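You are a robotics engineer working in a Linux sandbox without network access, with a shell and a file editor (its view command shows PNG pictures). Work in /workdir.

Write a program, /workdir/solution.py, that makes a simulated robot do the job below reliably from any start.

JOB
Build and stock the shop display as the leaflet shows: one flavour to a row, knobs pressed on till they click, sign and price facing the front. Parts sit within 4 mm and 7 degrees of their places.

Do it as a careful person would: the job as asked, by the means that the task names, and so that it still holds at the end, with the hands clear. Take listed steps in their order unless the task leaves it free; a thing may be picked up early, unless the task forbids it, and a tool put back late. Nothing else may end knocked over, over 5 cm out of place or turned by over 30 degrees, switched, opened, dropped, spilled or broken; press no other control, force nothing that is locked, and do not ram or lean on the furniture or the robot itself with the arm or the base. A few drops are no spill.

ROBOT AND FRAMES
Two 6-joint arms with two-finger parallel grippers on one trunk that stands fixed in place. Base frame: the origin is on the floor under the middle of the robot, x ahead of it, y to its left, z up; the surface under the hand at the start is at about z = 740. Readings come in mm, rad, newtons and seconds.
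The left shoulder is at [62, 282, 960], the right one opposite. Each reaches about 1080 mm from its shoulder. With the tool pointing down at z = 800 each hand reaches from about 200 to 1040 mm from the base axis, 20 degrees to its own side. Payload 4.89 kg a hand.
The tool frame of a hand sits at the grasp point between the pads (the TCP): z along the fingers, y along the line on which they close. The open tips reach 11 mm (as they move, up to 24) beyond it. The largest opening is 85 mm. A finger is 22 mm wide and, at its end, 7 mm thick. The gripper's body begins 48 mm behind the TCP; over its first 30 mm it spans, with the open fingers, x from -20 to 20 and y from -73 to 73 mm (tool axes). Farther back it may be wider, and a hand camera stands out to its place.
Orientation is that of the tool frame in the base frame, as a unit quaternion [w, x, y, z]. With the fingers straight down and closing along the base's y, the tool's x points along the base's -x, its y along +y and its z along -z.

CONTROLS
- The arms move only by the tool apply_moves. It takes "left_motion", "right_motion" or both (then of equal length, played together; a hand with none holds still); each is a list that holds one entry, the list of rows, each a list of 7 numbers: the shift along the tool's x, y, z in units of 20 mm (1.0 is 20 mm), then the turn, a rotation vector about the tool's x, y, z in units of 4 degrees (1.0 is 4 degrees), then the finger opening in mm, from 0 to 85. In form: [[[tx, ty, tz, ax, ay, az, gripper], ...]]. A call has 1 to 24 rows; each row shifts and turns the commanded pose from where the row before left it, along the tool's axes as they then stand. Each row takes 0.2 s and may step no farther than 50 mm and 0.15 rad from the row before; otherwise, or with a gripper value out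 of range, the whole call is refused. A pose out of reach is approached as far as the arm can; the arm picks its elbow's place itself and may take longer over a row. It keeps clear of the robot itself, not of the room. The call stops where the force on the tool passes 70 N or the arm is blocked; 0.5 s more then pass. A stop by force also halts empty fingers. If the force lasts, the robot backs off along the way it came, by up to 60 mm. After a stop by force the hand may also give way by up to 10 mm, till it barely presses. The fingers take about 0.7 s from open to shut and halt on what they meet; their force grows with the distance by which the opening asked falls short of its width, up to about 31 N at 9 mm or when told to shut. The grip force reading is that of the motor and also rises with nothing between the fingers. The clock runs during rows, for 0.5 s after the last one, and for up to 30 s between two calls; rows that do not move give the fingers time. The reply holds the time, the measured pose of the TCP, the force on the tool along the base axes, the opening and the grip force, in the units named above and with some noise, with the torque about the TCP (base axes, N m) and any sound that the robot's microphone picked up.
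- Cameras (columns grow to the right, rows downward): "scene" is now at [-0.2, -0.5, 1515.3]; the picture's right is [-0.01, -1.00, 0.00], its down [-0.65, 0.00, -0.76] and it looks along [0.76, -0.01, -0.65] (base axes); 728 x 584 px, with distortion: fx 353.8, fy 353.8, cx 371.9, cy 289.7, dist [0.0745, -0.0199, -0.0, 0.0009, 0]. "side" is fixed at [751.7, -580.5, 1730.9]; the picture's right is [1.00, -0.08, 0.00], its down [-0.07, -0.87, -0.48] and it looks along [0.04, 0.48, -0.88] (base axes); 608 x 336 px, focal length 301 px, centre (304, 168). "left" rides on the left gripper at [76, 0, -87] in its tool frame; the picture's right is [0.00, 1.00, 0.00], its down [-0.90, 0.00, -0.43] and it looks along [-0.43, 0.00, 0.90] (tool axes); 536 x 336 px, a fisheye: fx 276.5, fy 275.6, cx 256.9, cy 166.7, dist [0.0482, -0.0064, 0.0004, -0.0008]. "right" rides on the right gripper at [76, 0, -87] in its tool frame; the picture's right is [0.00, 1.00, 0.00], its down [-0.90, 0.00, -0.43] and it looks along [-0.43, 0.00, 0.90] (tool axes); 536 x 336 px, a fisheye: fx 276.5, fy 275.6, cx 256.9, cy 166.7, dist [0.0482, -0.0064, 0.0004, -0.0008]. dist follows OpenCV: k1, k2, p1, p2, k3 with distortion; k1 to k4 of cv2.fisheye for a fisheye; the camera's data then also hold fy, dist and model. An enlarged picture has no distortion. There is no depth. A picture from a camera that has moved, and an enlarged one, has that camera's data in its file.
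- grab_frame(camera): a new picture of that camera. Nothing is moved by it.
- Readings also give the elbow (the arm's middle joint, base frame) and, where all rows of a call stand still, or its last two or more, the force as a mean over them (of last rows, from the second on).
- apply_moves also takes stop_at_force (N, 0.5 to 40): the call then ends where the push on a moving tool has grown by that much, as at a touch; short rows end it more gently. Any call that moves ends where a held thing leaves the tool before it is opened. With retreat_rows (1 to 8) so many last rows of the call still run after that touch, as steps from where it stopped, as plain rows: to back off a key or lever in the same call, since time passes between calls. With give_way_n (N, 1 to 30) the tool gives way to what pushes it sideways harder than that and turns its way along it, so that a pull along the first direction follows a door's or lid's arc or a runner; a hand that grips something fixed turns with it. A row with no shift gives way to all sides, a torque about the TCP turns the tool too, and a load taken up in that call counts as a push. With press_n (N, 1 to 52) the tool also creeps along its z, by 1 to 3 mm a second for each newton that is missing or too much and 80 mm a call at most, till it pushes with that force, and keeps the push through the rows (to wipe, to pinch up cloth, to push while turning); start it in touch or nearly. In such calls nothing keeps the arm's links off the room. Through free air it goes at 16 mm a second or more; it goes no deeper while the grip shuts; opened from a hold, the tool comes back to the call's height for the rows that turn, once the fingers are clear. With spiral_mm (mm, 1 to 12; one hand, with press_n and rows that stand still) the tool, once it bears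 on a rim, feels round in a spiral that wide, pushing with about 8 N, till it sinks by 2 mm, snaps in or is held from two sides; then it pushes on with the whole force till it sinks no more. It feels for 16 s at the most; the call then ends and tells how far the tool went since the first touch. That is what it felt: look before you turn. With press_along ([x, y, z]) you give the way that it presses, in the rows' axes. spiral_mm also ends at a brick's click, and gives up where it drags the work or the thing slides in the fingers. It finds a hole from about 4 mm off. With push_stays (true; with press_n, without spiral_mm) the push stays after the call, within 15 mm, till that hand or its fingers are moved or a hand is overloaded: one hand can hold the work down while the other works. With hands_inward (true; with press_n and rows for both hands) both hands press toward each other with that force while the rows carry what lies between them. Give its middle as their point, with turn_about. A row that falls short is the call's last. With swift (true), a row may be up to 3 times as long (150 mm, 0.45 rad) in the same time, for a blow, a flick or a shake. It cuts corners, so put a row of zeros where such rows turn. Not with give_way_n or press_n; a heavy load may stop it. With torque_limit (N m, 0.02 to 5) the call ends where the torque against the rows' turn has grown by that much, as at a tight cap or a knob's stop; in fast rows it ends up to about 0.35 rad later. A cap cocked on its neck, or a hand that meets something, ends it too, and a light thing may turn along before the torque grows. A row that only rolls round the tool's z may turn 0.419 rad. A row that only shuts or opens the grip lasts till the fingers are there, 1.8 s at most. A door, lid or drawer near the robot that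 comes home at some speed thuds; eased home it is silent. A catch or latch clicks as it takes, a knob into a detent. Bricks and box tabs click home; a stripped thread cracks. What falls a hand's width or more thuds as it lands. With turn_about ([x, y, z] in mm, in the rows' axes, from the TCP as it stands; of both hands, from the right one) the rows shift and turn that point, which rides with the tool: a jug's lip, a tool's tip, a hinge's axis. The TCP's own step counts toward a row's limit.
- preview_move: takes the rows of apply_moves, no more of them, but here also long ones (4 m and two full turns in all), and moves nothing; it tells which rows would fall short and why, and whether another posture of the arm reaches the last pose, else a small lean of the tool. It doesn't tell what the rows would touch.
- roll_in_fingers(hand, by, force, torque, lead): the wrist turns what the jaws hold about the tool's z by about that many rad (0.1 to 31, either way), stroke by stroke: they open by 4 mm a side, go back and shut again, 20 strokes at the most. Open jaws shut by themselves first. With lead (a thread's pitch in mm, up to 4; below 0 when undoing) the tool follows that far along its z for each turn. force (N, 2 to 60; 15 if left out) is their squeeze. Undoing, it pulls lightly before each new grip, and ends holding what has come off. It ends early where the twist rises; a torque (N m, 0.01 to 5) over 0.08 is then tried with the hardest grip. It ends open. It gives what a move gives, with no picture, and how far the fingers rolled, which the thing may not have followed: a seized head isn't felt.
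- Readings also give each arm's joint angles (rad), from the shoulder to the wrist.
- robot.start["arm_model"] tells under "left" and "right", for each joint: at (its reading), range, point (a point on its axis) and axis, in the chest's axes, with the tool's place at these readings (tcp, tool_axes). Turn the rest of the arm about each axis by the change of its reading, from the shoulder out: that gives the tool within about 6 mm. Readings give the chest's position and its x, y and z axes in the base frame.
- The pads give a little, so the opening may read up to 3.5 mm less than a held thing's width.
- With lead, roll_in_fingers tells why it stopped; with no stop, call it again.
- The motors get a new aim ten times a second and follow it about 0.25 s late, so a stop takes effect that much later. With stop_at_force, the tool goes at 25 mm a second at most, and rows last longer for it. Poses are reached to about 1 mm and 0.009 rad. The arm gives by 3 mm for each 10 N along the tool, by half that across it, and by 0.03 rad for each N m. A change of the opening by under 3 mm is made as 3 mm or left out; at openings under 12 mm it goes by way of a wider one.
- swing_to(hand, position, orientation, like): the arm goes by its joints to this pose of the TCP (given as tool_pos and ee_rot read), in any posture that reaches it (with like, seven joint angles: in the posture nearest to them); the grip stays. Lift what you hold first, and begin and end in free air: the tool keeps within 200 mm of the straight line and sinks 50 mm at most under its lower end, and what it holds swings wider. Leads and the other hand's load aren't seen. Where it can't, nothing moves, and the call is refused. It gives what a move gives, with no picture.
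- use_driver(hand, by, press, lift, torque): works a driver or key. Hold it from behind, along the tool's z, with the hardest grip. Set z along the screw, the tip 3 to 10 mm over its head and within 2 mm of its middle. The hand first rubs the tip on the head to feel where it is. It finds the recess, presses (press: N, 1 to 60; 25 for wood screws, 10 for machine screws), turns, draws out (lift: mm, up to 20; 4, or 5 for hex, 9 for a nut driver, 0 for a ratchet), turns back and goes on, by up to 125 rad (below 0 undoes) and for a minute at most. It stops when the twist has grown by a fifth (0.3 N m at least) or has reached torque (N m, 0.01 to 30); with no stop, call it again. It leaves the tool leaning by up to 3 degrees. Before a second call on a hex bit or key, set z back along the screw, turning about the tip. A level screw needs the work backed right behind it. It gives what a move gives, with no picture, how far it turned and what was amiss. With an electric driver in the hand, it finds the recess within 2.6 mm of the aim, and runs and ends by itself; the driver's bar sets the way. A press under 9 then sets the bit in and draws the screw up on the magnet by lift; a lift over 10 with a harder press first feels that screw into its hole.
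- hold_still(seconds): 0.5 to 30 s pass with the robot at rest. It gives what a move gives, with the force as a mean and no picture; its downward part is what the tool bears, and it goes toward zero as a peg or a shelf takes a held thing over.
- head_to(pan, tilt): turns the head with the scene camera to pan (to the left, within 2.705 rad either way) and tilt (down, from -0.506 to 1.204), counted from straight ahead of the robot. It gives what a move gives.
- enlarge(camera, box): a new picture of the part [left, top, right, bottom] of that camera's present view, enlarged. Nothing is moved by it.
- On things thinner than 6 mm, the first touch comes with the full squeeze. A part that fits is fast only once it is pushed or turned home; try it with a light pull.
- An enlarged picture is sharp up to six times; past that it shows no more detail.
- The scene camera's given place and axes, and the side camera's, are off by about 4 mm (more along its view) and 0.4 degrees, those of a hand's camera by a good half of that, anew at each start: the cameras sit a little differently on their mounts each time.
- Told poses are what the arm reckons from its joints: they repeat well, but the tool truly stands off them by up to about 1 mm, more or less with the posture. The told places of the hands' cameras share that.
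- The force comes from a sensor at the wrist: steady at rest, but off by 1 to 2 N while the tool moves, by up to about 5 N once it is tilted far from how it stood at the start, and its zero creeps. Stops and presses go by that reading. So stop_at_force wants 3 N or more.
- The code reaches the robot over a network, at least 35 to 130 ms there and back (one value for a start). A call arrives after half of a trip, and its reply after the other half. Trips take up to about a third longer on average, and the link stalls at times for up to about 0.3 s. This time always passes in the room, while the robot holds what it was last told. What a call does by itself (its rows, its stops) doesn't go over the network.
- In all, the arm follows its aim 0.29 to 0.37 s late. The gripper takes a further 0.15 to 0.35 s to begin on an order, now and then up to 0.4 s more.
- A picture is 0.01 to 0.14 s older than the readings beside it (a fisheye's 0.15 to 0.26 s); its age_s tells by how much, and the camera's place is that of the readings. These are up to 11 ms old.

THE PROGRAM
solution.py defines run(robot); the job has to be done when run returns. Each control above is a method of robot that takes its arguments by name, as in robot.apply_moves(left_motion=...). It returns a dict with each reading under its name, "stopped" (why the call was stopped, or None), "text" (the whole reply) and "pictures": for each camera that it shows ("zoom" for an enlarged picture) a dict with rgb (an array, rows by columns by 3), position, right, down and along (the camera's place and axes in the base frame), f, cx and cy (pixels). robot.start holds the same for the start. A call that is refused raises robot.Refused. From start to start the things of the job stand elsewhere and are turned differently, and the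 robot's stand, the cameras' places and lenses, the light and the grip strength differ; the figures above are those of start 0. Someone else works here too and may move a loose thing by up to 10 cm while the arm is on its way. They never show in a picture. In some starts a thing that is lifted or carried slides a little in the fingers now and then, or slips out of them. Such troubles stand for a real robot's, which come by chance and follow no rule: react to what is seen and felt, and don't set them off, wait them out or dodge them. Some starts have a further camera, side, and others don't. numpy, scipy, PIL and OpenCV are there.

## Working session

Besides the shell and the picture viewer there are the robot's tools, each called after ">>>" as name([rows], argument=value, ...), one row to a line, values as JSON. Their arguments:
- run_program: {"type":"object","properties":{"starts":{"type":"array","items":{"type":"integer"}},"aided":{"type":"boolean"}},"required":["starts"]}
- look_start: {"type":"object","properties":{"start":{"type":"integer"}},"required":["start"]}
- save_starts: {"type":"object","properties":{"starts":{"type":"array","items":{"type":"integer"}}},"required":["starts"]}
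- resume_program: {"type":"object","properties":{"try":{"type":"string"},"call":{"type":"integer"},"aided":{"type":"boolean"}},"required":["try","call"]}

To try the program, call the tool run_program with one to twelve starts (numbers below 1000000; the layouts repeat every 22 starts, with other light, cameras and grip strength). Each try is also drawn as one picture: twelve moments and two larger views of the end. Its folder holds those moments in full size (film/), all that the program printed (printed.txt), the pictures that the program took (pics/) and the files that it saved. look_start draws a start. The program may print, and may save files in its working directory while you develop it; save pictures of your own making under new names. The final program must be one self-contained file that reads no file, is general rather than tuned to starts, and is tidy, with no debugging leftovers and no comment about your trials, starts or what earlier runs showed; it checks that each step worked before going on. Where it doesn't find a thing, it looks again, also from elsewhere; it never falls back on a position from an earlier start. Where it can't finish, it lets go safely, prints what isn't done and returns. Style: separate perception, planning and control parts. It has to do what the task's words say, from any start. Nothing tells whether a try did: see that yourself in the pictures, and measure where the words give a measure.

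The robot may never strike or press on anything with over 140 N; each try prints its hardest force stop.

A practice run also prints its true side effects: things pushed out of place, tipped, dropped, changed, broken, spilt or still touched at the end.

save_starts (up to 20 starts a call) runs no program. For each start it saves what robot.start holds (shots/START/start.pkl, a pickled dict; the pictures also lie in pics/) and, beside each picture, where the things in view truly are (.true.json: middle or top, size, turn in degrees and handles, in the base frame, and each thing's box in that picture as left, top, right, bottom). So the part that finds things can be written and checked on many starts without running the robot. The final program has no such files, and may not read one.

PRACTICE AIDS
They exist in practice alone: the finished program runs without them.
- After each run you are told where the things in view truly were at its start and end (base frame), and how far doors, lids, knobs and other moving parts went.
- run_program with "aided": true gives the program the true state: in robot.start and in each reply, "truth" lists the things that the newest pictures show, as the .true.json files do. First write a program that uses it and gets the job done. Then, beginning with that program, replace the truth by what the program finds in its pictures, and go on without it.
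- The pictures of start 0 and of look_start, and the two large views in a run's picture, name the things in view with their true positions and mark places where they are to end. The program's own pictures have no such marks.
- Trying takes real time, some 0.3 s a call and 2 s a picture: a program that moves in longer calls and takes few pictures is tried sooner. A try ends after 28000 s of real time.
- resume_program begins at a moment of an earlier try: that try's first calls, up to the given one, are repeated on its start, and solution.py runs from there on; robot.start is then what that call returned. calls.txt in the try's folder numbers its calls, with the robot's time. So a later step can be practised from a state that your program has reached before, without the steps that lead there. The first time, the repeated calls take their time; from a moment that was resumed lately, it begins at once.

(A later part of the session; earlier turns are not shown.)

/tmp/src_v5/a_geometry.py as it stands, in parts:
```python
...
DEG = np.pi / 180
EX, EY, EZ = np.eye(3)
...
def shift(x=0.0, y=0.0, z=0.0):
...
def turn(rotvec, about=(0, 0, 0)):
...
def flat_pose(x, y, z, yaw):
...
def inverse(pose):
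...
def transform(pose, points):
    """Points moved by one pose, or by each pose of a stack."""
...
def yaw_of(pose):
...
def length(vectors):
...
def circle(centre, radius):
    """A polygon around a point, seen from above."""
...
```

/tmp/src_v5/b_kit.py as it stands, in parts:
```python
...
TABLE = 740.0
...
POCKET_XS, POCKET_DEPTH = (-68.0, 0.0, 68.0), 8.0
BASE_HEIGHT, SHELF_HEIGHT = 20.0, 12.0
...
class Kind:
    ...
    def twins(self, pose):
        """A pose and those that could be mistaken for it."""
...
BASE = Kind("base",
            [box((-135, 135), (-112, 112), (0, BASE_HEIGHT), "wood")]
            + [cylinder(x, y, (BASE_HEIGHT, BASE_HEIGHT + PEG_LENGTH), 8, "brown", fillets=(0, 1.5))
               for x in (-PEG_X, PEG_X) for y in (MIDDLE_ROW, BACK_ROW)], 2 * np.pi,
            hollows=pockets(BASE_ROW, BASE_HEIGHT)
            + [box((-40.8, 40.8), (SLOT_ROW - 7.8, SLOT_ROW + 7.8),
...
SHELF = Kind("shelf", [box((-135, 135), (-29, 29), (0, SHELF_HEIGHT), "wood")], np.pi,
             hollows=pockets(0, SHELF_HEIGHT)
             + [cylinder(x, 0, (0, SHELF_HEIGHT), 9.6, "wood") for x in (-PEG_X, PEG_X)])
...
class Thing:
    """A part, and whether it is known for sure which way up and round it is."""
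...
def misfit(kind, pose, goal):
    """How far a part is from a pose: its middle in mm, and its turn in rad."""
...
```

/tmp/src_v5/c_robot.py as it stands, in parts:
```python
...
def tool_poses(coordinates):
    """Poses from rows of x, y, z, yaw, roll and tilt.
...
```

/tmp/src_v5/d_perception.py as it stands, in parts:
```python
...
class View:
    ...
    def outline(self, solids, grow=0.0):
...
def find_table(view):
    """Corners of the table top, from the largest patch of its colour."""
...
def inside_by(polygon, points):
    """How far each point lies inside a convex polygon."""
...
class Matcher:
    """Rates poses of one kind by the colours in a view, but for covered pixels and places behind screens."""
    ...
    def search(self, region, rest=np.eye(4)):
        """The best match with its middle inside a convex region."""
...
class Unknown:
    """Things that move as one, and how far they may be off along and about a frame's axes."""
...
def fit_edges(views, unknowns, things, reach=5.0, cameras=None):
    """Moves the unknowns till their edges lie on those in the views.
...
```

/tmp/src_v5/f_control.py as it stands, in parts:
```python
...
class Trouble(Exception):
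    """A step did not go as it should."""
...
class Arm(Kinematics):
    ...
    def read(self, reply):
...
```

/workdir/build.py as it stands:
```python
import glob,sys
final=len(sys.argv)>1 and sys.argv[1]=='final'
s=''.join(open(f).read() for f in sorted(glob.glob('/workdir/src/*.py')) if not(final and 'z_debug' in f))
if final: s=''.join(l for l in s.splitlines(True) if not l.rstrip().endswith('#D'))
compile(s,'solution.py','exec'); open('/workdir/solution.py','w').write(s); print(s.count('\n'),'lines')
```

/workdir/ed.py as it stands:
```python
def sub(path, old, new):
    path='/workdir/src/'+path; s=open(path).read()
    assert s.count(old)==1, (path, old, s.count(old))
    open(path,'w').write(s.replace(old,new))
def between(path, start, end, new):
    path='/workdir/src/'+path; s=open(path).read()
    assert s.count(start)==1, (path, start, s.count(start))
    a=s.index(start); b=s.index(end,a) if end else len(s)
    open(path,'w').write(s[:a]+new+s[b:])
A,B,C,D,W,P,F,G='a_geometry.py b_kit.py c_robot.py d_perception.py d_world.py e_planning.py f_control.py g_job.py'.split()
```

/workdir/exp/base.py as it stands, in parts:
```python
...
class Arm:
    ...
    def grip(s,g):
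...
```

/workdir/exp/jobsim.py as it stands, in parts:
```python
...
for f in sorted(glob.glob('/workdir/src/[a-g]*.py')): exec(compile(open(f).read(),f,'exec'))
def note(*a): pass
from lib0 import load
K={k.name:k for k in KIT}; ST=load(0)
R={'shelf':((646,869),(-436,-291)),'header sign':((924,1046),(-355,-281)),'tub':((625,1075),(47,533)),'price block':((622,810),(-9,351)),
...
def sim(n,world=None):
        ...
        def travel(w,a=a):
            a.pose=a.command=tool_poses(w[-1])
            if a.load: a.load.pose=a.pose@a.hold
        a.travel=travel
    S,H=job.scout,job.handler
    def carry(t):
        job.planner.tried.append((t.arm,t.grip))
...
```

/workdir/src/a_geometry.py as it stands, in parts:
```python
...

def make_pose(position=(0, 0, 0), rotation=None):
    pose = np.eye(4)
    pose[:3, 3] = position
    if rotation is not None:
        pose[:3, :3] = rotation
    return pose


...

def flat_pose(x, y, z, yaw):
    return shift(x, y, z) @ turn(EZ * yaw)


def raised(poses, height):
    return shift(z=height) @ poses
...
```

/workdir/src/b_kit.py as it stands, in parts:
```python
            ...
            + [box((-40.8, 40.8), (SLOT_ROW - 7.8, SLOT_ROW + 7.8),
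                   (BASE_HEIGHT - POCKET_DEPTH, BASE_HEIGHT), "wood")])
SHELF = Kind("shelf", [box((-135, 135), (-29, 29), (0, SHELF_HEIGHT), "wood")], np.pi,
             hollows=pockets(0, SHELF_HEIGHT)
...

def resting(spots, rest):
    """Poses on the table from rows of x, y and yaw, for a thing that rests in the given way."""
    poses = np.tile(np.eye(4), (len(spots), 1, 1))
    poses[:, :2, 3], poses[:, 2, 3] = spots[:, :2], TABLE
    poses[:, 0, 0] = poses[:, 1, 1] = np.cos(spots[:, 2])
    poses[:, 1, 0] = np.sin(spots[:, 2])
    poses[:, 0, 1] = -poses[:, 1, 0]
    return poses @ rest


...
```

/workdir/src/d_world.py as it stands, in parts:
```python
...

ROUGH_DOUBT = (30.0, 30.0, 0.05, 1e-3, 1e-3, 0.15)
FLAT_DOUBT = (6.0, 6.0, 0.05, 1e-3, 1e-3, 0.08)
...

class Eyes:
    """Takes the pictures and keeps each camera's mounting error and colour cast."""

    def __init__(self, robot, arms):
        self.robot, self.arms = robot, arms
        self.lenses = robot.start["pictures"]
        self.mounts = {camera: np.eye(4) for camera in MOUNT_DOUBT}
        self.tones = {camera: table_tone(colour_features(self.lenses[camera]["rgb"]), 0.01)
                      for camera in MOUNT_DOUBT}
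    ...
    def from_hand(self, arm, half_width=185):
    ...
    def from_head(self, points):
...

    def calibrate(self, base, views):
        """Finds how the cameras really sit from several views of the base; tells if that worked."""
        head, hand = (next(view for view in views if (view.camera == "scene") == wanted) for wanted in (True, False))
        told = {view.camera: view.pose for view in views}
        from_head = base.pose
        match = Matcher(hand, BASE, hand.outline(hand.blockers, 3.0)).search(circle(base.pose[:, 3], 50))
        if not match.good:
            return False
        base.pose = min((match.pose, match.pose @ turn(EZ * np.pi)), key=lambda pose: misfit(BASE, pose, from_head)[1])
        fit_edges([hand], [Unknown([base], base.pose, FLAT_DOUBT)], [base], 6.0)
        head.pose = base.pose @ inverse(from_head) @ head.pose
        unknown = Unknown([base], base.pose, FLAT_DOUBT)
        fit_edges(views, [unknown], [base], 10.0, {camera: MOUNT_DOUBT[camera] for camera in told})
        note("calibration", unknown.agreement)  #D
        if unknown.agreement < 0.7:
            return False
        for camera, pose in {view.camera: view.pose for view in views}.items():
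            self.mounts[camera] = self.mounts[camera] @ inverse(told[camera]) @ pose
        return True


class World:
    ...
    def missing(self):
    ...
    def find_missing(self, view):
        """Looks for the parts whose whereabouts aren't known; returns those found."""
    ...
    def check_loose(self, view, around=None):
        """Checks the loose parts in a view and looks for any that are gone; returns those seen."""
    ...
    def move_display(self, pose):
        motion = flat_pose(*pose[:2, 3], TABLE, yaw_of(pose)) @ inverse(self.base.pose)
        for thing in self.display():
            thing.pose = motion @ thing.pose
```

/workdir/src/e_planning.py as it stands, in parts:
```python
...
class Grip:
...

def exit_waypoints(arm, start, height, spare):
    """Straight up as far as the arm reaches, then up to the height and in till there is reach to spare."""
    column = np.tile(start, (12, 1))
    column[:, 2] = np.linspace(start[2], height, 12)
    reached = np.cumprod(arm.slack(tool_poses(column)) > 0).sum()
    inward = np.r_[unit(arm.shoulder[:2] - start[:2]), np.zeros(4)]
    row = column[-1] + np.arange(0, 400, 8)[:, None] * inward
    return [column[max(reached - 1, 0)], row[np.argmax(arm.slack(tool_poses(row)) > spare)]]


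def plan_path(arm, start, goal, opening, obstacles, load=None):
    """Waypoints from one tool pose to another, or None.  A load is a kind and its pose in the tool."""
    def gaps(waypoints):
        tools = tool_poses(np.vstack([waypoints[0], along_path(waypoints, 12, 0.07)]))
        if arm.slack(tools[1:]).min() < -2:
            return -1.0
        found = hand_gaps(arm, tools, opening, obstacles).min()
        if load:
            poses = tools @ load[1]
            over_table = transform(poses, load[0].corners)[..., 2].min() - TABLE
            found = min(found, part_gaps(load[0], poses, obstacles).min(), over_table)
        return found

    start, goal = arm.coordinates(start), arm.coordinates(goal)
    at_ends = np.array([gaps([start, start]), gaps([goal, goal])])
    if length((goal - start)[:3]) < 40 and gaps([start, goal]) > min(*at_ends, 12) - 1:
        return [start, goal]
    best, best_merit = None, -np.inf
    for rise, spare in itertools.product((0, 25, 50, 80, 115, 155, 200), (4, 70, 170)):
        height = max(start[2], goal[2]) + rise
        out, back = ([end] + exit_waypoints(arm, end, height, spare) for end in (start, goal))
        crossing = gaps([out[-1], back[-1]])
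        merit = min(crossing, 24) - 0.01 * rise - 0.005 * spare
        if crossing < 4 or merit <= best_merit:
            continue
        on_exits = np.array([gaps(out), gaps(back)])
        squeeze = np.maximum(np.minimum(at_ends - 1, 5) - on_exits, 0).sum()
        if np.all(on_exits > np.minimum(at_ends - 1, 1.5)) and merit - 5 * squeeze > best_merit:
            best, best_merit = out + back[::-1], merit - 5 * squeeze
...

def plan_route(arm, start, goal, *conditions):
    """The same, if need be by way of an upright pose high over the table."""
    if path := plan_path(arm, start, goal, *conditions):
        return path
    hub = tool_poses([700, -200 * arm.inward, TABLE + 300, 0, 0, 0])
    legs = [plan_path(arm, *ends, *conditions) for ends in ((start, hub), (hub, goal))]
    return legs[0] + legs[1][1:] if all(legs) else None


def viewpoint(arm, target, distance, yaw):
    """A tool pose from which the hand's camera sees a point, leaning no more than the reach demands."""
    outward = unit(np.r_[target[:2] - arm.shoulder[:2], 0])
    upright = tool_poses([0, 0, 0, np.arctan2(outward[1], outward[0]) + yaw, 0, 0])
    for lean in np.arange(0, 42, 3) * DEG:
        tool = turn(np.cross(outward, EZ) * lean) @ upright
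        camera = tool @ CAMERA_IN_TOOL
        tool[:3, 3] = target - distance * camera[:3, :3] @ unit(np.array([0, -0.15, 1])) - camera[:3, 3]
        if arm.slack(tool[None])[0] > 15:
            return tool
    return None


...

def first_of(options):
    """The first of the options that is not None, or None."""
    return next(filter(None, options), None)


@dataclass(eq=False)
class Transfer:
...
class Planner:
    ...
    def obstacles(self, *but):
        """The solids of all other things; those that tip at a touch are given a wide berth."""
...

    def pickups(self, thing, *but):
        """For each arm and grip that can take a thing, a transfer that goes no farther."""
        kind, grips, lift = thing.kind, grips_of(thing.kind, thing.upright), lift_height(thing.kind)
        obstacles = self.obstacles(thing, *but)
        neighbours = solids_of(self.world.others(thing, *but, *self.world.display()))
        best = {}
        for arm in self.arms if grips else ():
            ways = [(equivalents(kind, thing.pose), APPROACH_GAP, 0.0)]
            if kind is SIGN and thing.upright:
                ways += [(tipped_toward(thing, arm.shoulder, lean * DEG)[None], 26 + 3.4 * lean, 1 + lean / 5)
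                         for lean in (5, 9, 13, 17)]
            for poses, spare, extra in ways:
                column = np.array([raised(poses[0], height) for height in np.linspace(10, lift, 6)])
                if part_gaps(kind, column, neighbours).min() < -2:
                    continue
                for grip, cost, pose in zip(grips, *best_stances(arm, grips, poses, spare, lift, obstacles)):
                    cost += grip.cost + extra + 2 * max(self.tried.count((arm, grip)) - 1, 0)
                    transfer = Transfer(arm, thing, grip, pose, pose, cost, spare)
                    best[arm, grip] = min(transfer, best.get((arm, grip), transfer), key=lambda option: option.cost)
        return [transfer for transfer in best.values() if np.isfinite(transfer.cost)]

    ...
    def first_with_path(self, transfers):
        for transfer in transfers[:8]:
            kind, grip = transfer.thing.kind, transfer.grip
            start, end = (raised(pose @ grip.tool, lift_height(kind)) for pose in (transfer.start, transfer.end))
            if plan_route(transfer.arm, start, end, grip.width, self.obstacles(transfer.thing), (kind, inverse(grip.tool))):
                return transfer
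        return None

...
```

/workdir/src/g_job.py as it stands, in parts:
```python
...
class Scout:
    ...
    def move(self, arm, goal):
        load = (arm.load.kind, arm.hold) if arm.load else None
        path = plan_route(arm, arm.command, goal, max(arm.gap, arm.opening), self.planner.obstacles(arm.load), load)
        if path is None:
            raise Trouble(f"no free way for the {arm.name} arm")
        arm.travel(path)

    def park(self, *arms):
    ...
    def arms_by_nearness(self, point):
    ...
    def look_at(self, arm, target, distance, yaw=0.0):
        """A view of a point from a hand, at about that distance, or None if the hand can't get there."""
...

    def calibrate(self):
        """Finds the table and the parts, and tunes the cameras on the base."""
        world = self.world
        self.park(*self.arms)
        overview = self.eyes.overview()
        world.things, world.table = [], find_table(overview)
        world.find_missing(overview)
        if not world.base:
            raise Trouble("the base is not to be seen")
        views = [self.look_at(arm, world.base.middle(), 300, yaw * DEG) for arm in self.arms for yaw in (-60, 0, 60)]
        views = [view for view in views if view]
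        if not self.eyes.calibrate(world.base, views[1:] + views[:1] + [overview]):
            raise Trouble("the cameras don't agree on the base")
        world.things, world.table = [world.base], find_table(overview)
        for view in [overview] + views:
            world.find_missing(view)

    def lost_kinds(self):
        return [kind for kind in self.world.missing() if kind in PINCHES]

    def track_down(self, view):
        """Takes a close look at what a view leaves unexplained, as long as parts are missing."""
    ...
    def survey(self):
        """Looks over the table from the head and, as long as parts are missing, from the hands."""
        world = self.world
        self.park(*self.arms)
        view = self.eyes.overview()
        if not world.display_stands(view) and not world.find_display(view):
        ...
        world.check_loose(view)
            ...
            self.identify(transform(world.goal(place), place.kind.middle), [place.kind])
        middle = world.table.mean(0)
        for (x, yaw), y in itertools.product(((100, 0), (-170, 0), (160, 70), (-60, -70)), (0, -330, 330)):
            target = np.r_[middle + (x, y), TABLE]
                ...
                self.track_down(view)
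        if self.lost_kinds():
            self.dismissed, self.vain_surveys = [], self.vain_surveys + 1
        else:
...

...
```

```bash
cd /workdir && cp -r src /tmp/src_v6 && python3 - <<'E'
from ed import *
sub(B,'''                   (BASE_HEIGHT - POCKET_DEPTH, BASE_HEIGHT), "wood")])
SHELF''','''                   (BASE_HEIGHT - POCKET_DEPTH, BASE_HEIGHT), "wood")], flips=(EZ,))
SHELF''')
sub(B,'''def resting(spots, rest):''','''def on_table(pose):
    """The pose of a thing that stands on the table, from one that is a little off in height or tilt."""
    return shift(*pose[:2, 3], TABLE) @ turn(EZ * yaw_of(pose))


def resting(spots, rest):''')
sub(A,'''def flat_pose(x, y, z, yaw):
    return shift(x, y, z) @ turn(EZ * yaw)


''','')
sub(W,'''flat_pose(*pose[:2, 3], TABLE, yaw_of(pose)) @ inverse''','''on_table(pose) @ inverse''')
sub(W,'''ROUGH_DOUBT =''','''UNTUNED_DOUBT = (30.0, 30.0, 20.0, 0.01, 0.01, 0.15)
ROUGH_DOUBT =''')
sub(W,'''class Eyes:''','''def sight_base(view, region):
    """The base as a camera that isn't tuned yet sees it within a region, or None."""
    match = Matcher(view, BASE, view.outline(view.blockers, 3.0)).search(region)
    if not match.good:
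        return None
    unknowns = [Unknown([Thing(BASE, pose)], pose, UNTUNED_DOUBT) for pose in BASE.twins(match.pose)]
    for unknown in unknowns:
        fit_edges([view], [unknown], unknown.things, 8.0)
    best = max(unknowns, key=lambda unknown: unknown.agreement)
    note("sighted", view.camera, best.things[0].pose[:3, 3], *[unknown.agreement for unknown in unknowns])  #D
    return best.things[0] if best.borne_out else None


class Eyes:''')
between(W,'''    def calibrate(self, base, views):''','''        unknown = Unknown([base], base.pose, FLAT_DOUBT)
        fit_edges(views''','''    def line_up(self, view, seen, pose):
        """Corrects a camera's mounting so that what it saw in one pose stands in another."""
        corrected = pose @ inverse(seen) @ view.pose
        self.mounts[view.camera] = self.mounts[view.camera] @ inverse(view.pose) @ corrected
        view.pose = corrected

    def calibrate(self, base, head_view, hand_views):
        """Finds how the cameras really sit from several views of the base; tells if that worked."""
        region, views = circle(base.pose[:, 3], 50), hand_views + [head_view]
        if not (from_hand := first_of(sight_base(view, region) for view in hand_views)):
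            return False
        base.pose = on_table(from_hand.pose)
        if from_head := sight_base(head_view, region):
            seen = min(BASE.twins(from_head.pose), key=lambda pose: misfit(BASE, pose, base.pose)[1])
            self.line_up(head_view, seen, base.pose)
        told = {view.camera: view.pose for view in views}
''')
sub(P,'''def first_of(options):
    """The first of the options that is not None, or None."""
    return next(filter(None, options), None)


''','')
sub(A,'''def make_pose(position''','''def first_of(options):
    """The first of the options that is not None, or None."""
    return next(filter(None, options), None)


def make_pose(position''')
between(G,'''    def calibrate(self):''','''    def lost_kinds''','''    def sweep(self):
        """Views of the table from the hands, one after another, for as long as parts are missing."""
        middle = self.world.table.mean(0)
        for (x, yaw), y in itertools.product(((100, 0), (-170, 0), (160, 70), (-60, -70)), (0, -330, 330)):
            target = np.r_[middle + (x, y), TABLE]
            arm = self.arms_by_nearness(target)[0]
            if self.world.missing() and (view := self.look_at(arm, target, 380, yaw * DEG)):
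                yield view

    def find_base(self, overview):
        """Finds the base and, roughly, the parts around it."""
        world = self.world
        world.things, world.table = [], find_table(overview)
        if seen := sight_base(overview, world.table):
            world.things.append(Thing(BASE, on_table(seen.pose)))
            self.eyes.line_up(overview, seen.pose, world.base.pose)
        for view in itertools.chain([overview], self.sweep()):
            world.find_missing(view)
            if world.base:
                return world.base
        raise Trouble("the base is not to be seen")

    def calibrate(self):
        """Tunes the cameras on the base, and finds the table and the parts."""
        self.park(*self.arms)
        overview = self.eyes.overview()
        base = self.find_base(overview)
        views = [view for arm, yaw in itertools.product(self.arms, (-60, 0, 60))
                 if (view := self.look_at(arm, base.middle(), 300, yaw * DEG))]
        if not self.eyes.calibrate(base, overview, views):
            raise Trouble("the cameras don't agree on the base")
        self.world.things, self.world.table = [base], find_table(overview)
        for view in [overview] + views:
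            self.world.find_missing(view)

''')
between(G,'''        middle = world.table.mean(0)
        for (x, yaw)''','''        if self.lost_kinds():
            self.dismissed, self''','''        for view in self.sweep():
            world.check_loose(view)
            self.track_down(view)
''')
# paths
between(P,'''def exit_waypoints''','''    def gaps(waypoints):''','''def exit_waypoints(arm, start, height, refuge, spare):
    """Straight up as far as the arm reaches, then up to the height and toward a refuge till reach is to spare."""
    column = np.tile(start, (12, 1))
    column[:, 2] = np.linspace(start[2], height, 12)
    reached = np.cumprod(arm.slack(tool_poses(column)) > 0).sum()
    row = np.linspace(column[-1], np.r_[refuge, column[-1, 2:]], int(length(refuge - start[:2]) / 8) + 2)
    slack = arm.slack(tool_poses(row))
    return [column[max(reached - 1, 0)], row[np.argmax(slack >= min(spare, slack.max()))]]


def plan_path(arm, start, goal, opening, obstacles, refuge, load):
    """Waypoints from one tool pose to another, or None.  A load is a kind and its pose in the tool."""
''')
sub(P,'''exit_waypoints(arm, end, height, spare)''','''exit_waypoints(arm, end, height, refuge, spare)''')
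between(P,'''def plan_route(''','''def viewpoint''','')
sub(P,'''    def pickups(self, thing, *but):''','''    def route(self, arm, start, goal, opening, thing=None, hold=None):
        """Waypoints, if need be by way of an upright pose high up, or None; a carried thing stays over the table."""
        refuge, load, table = arm.shoulder[:2], None, self.world.table
        if thing:
            refuge, load = np.clip(refuge, table.min(0) + 130, table.max(0) - 130), (thing.kind, hold)
        conditions = opening, self.obstacles(thing), refuge, load
        if path := plan_path(arm, start, goal, *conditions):
            return path
        hub = tool_poses([max(refuge[0], 700), -200 * arm.inward, TABLE + 300, 0, 0, 0])
        legs = [plan_path(arm, *ends, *conditions) for ends in ((start, hub), (hub, goal))]
        return legs[0] + legs[1][1:] if all(legs) else None

    def pickups(self, thing, *but):''')
sub(P,'''            if plan_route(transfer.arm, start, end, grip.width, self.obstacles(transfer.thing), (kind, inverse(grip.tool))):''','''            if self.route(transfer.arm, start, end, grip.width, transfer.thing, inverse(grip.tool)):''')
sub(G,'''        load = (arm.load.kind, arm.hold) if arm.load else None
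        path = plan_route(arm, arm.command, goal, max(arm.gap, arm.opening), self.planner.obstacles(arm.load), load)
''','''        path = self.planner.route(arm, arm.command, goal, max(arm.gap, arm.opening), arm.load, arm.hold)
''')
s=open('dev.py').read()
if 'def flat_pose' not in s:
    open('dev.py','w').write(s.replace("def note(*a): pass","def note(*a): pass\ndef flat_pose(x,y,z,yaw): return shift(x,y,z)@turn(EZ*yaw)",1))
s=open('exp/jobsim.py').read()
s=s.replace("def note(*a): pass","def note(*a): pass\ndef flat_pose(x,y,z,yaw): return shift(x,y,z)@turn(EZ*yaw)\nEDGE=[]",1)
s=s.replace("""            a.pose=a.command=tool_poses(w[-1])
""","""            a.pose=a.command=tool_poses(w[-1])
            if a.load:
                m=inside_by(W.table,transform(tool_poses(np.array(w))@a.hold,a.load.kind.middle)); 
                if m.min()<min(m[0],m[-1],60)-3: out.append('<edge %.0f>'%m.min())
""")
open('exp/jobsim.py','w').write(s)
E
grep -n "flat_pose\|plan_route" src/*.py; (python3 exp/jobsim.py 0 22 > /tmp/a.txt 2>&1 &  python3 exp/jobsim.py 22 44 > /tmp/b.txt 2>&1; wait); cat /tmp/a.txt /tmp/b.txt | cut -c1-150
```

```text
0 FAIL 7s !The truth value of an array with more than one element is ambiguous.Use a.any() or a.all() !The truth value of an array with more than one 
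1 FAIL 9s !The truth value of an array with more than one element is ambiguous.Use a.any() or a.all() !The truth value of an array with more than one 
2 FAIL 8s !The truth value of an array with more than one element is ambiguous.Use a.any() or a.all() !The truth value of an array with more than one 
3 FAIL 11s !The truth value of an array with more than one element is ambiguous.Use a.any() or a.all() !The truth value of an array with more than one
4 FAIL 8s !The truth value of an array with more than one element is ambiguous.Use a.any() or a.all() !The truth value of an array with more than one 
5 FAIL 12s !The truth value of an array with more than one element is ambiguous.Use a.any() or a.all() !The truth value of an array with more than one
6 FAIL 5s !The truth value of an array with more than one element is ambiguous.Use a.any() or a.all() !The truth value of an array with more than one 
7 FAIL 12s !The truth value of an array with more than one element is ambiguous.Use a.any() or a.all() !The truth value of an array with more than one
8 FAIL 8s !The truth value of an array with more than one element is ambiguous.Use a.any() or a.all() !The truth value of an array with more than one 
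9 FAIL 9s !The truth value of an array with more than one element is ambiguous.Use a.any() or a.all() !The truth value of an array with more than one 
10 FAIL 14s !The truth value of an array with more than one element is ambiguous.Use a.any() or a.all() !The truth value of an array with more than on
11 FAIL 6s !The truth value of an array with more than one element is ambiguous.Use a.any() or a.all() !The truth value of an array with more than one
12 FAIL 7s !The truth value of an array with more than one element is ambiguous.Use a.any() or a.all() !The truth value of an array with more than one
13 FAIL 6s !The truth value of an array with more than one element is ambiguous.Use a.any() or a.all() !The truth value of an array with more than one
14 FAIL 7s !The truth value of an array with more than one element is ambiguous.Use a.any() or a.all() !The truth value of an array with more than one
15 FAIL 7s !The truth value of an array with more than one element is ambiguous.Use a.any() or a.all() !The truth value of an array with more than one
16 FAIL 9s !The truth value of an array with more than one element is ambiguous.Use a.any() or a.all() !The truth value of an array with more than one
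17 FAIL 8s !The truth value of an array with more than one element is ambiguous.Use a.any() or a.all() !The truth value of an array with more than one
18 FAIL 15s !The truth value of an array with more than one element is ambiguous.Use a.any() or a.all() !The truth value of an array with more than on
19 FAIL 8s !The truth value of an array with more than one element is ambiguous.Use a.any() or a.all() !The truth value of an array with more than one
20 FAIL 7s !The truth value of an array with more than one element is ambiguous.Use a.any() or a.all() !The truth value of an array with more than one
21 FAIL 7s !The truth value of an array with more than one element is ambiguous.Use a.any() or a.all() !The truth value of an array with more than one
22 FAIL 12s !The truth value of an array with more than one element is ambiguous.Use a.any() or a.all() !The truth value of an array with more than on
23 FAIL 8s !The truth value of an array with more than one element is ambiguous.Use a.any() or a.all() !The truth value of an array with more than one
24 FAIL 11s !The truth value of an array with more than one element is ambiguous.Use a.any() or a.all() !The truth value of an array with more than on
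25 FAIL 9s !The truth value of an array with more than one element is ambiguous.Use a.any() or a.all() !The truth value of an array with more than one
26 FAIL 12s !The truth value of an array with more than one element is ambiguous.Use a.any() or a.all() !The truth value of an array with more than on
27 FAIL 16s !The truth value of an array with more than one element is ambiguous.Use a.any() or a.all() !The truth value of an array with more than on
28 FAIL 9s !The truth value of an array with more than one element is ambiguous.Use a.any() or a.all() !The truth value of an array with more than one
29 FAIL 7s !The truth value of an array with more than one element is ambiguous.Use a.any() or a.all() !The truth value of an array with more than one
30 FAIL 13s !The truth value of an array with more than one element is ambiguous.Use a.any() or a.all() !The truth value of an array with more than on
31 FAIL 9s !The truth value of an array with more than one element is ambiguous.Use a.any() or a.all() !The truth value of an array with more than one
32 FAIL 13s !The truth value of an array with more than one element is ambiguous.Use a.any() or a.all() !The truth value of an array with more than on
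33 FAIL 10s !The truth value of an array with more than one element is ambiguous.Use a.any() or a.all() !The truth value of an array with more than on
34 FAIL 9s !The truth value of an array with more than one element is ambiguous.Use a.any() or a.all() !The truth value of an array with more than one
35 FAIL 6s !The truth value of an array with more than one element is ambiguous.Use a.any() or a.all() !The truth value of an array with more than one
36 FAIL 13s !The truth value of an array with more than one element is ambiguous.Use a.any() or a.all() !The truth value of an array with more than on
37 FAIL 8s !The truth value of an array with more than one element is ambiguous.Use a.any() or a.all() !The truth value of an array with more than one
38 FAIL 6s !The truth value of an array with more than one element is ambiguous.Use a.any() or a.all() !The truth value of an array with more than one
39 FAIL 9s !The truth value of an array with more than one element is ambiguous.Use a.any() or a.all() !The truth value of an array with more than one
40 FAIL 7s !The truth value of an array with more than one element is ambiguous.Use a.any() or a.all() !The truth value of an array with more than one
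41 FAIL 7s B !The truth value of an array with more than one element is ambiguous.Use a.any() or a.all() !The truth value of an array with more than o
42 FAIL 13s B !The truth value of an array with more than one element is ambiguous.Use a.any() or a.all() !The truth value of an array with more than 
43 FAIL 8s !The truth value of an array with more than one element is ambiguous.Use a.any() or a.all() !The truth value of an array with more than one
```

```bash
cd /workdir && sed -i 's/a.load.kind.middle)); /[a.load.kind.middle]))[:,0]/' exp/jobsim.py && (python3 exp/jobsim.py 0 22 > /tmp/a.txt 2>&1 &  python3 exp/jobsim.py 22 44 > /tmp/b.txt 2>&1; wait); cat /tmp/a.txt /tmp/b.txt | cut -c1-130
```

```text
0 ok 14s ~pricebl ~knob ~knob B ...................
1 ok 13s ~redtub ~knob B ...................
2 ok 14s ~browntu ~pricebl ~knob B ...................
3 ok 17s ~redtub ~pricebl ~knob ~knob B ...................
4 ok 19s ~redtub ~knob B ...~headers ................
5 ok 17s ~yellowt ~yellowt ~pricebl ~knob B ...................
6 ok 19s ~pricebl ~knob ~knob B ...~headers ................
7 ok 14s ~browntu ~pricebl B ...................
8 ok 17s ~pricebl ~shortpo ~knob ~knob B ...................
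9 ok 20s ~pricebl ~knob B ...~headers ................
10 ok 18s ~pricebl B ...~headers ................
11 ok 13s ~pricebl ~knob B ...................
12 ok 12s ~pricebl ~knob B ...................
13 ok 13s ~knob ~knob B ...................
14 ok 20s ~pricebl ~knob ~knob B .~headers ..................
15 ok 20s ~browntu ~pricebl ~knob B ..~headers .................
16 ok 22s ~yellowt ~shortpo ~knob B ...~headers ................
17 ok 14s ~redtub ~pricebl ~knob ~knob B ...................
18 ok 20s ~yellowt ~tallpos ~knob ~knob B ...~headers ................
19 ok 19s ~browntu ~knob B ...~headers ................
20 ok 20s ~pricebl ~knob B ...~headers ................
21 ok 11s ~pricebl ~knob ~knob B ...................
22 ok 16s ~tallpos ~browntu ~knob B ...................
23 ok 15s ~tallpos ~browntu ~knob B ...................
24 ok 12s ~tallpos ~pricebl B ...................
25 ok 15s ~redtub ~browntu ~browntu B ...................
26 ok 16s ~tallpos ~knob ~knob B ...................
27 ok 14s ~yellowt ~knob B ...................
28 ok 21s ~browntu ~shortpo ~knob ~knob B ...~headers ................
29 ok 19s ~pricebl ~knob ~knob B ~headers ...................
30 ok 19s ~browntu ~knob ~knob B .~headers ..................
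31 ok 15s ~pricebl ~browntu ~knob ~knob B ...................
32 ok 19s ~redtub ~redtub B .~headers ..................
33 ok 21s ~redtub ~shortpo ~knob ~knob B .~headers ..................
34 ok 13s ~browntu ~knob B ...................
35 ok 19s ~pricebl B ...~headers ................
36 ok 16s ~tallpos ~browntu ~knob B ...................
37 ok 26s ~tallpos ~pricebl ~shortpo ~knob ~knob B ...~headers ................
38 ok 17s ~pricebl ~knob ~knob B .~headers ..................
39 ok 16s ~redtub B .~headers ..................
40 ok 17s ~pricebl ~knob B ...~headers ................
41 ok 10s B ...................
42 ok 16s B ...~headers ................
43 ok 13s ~tallpos ~pricebl ~knob ~knob B ...................
```

```bash
cd /workdir && python3 build.py && python3 -c "import ast;ast.parse(open('solution.py').read())"
```

```text
2705 lines
```

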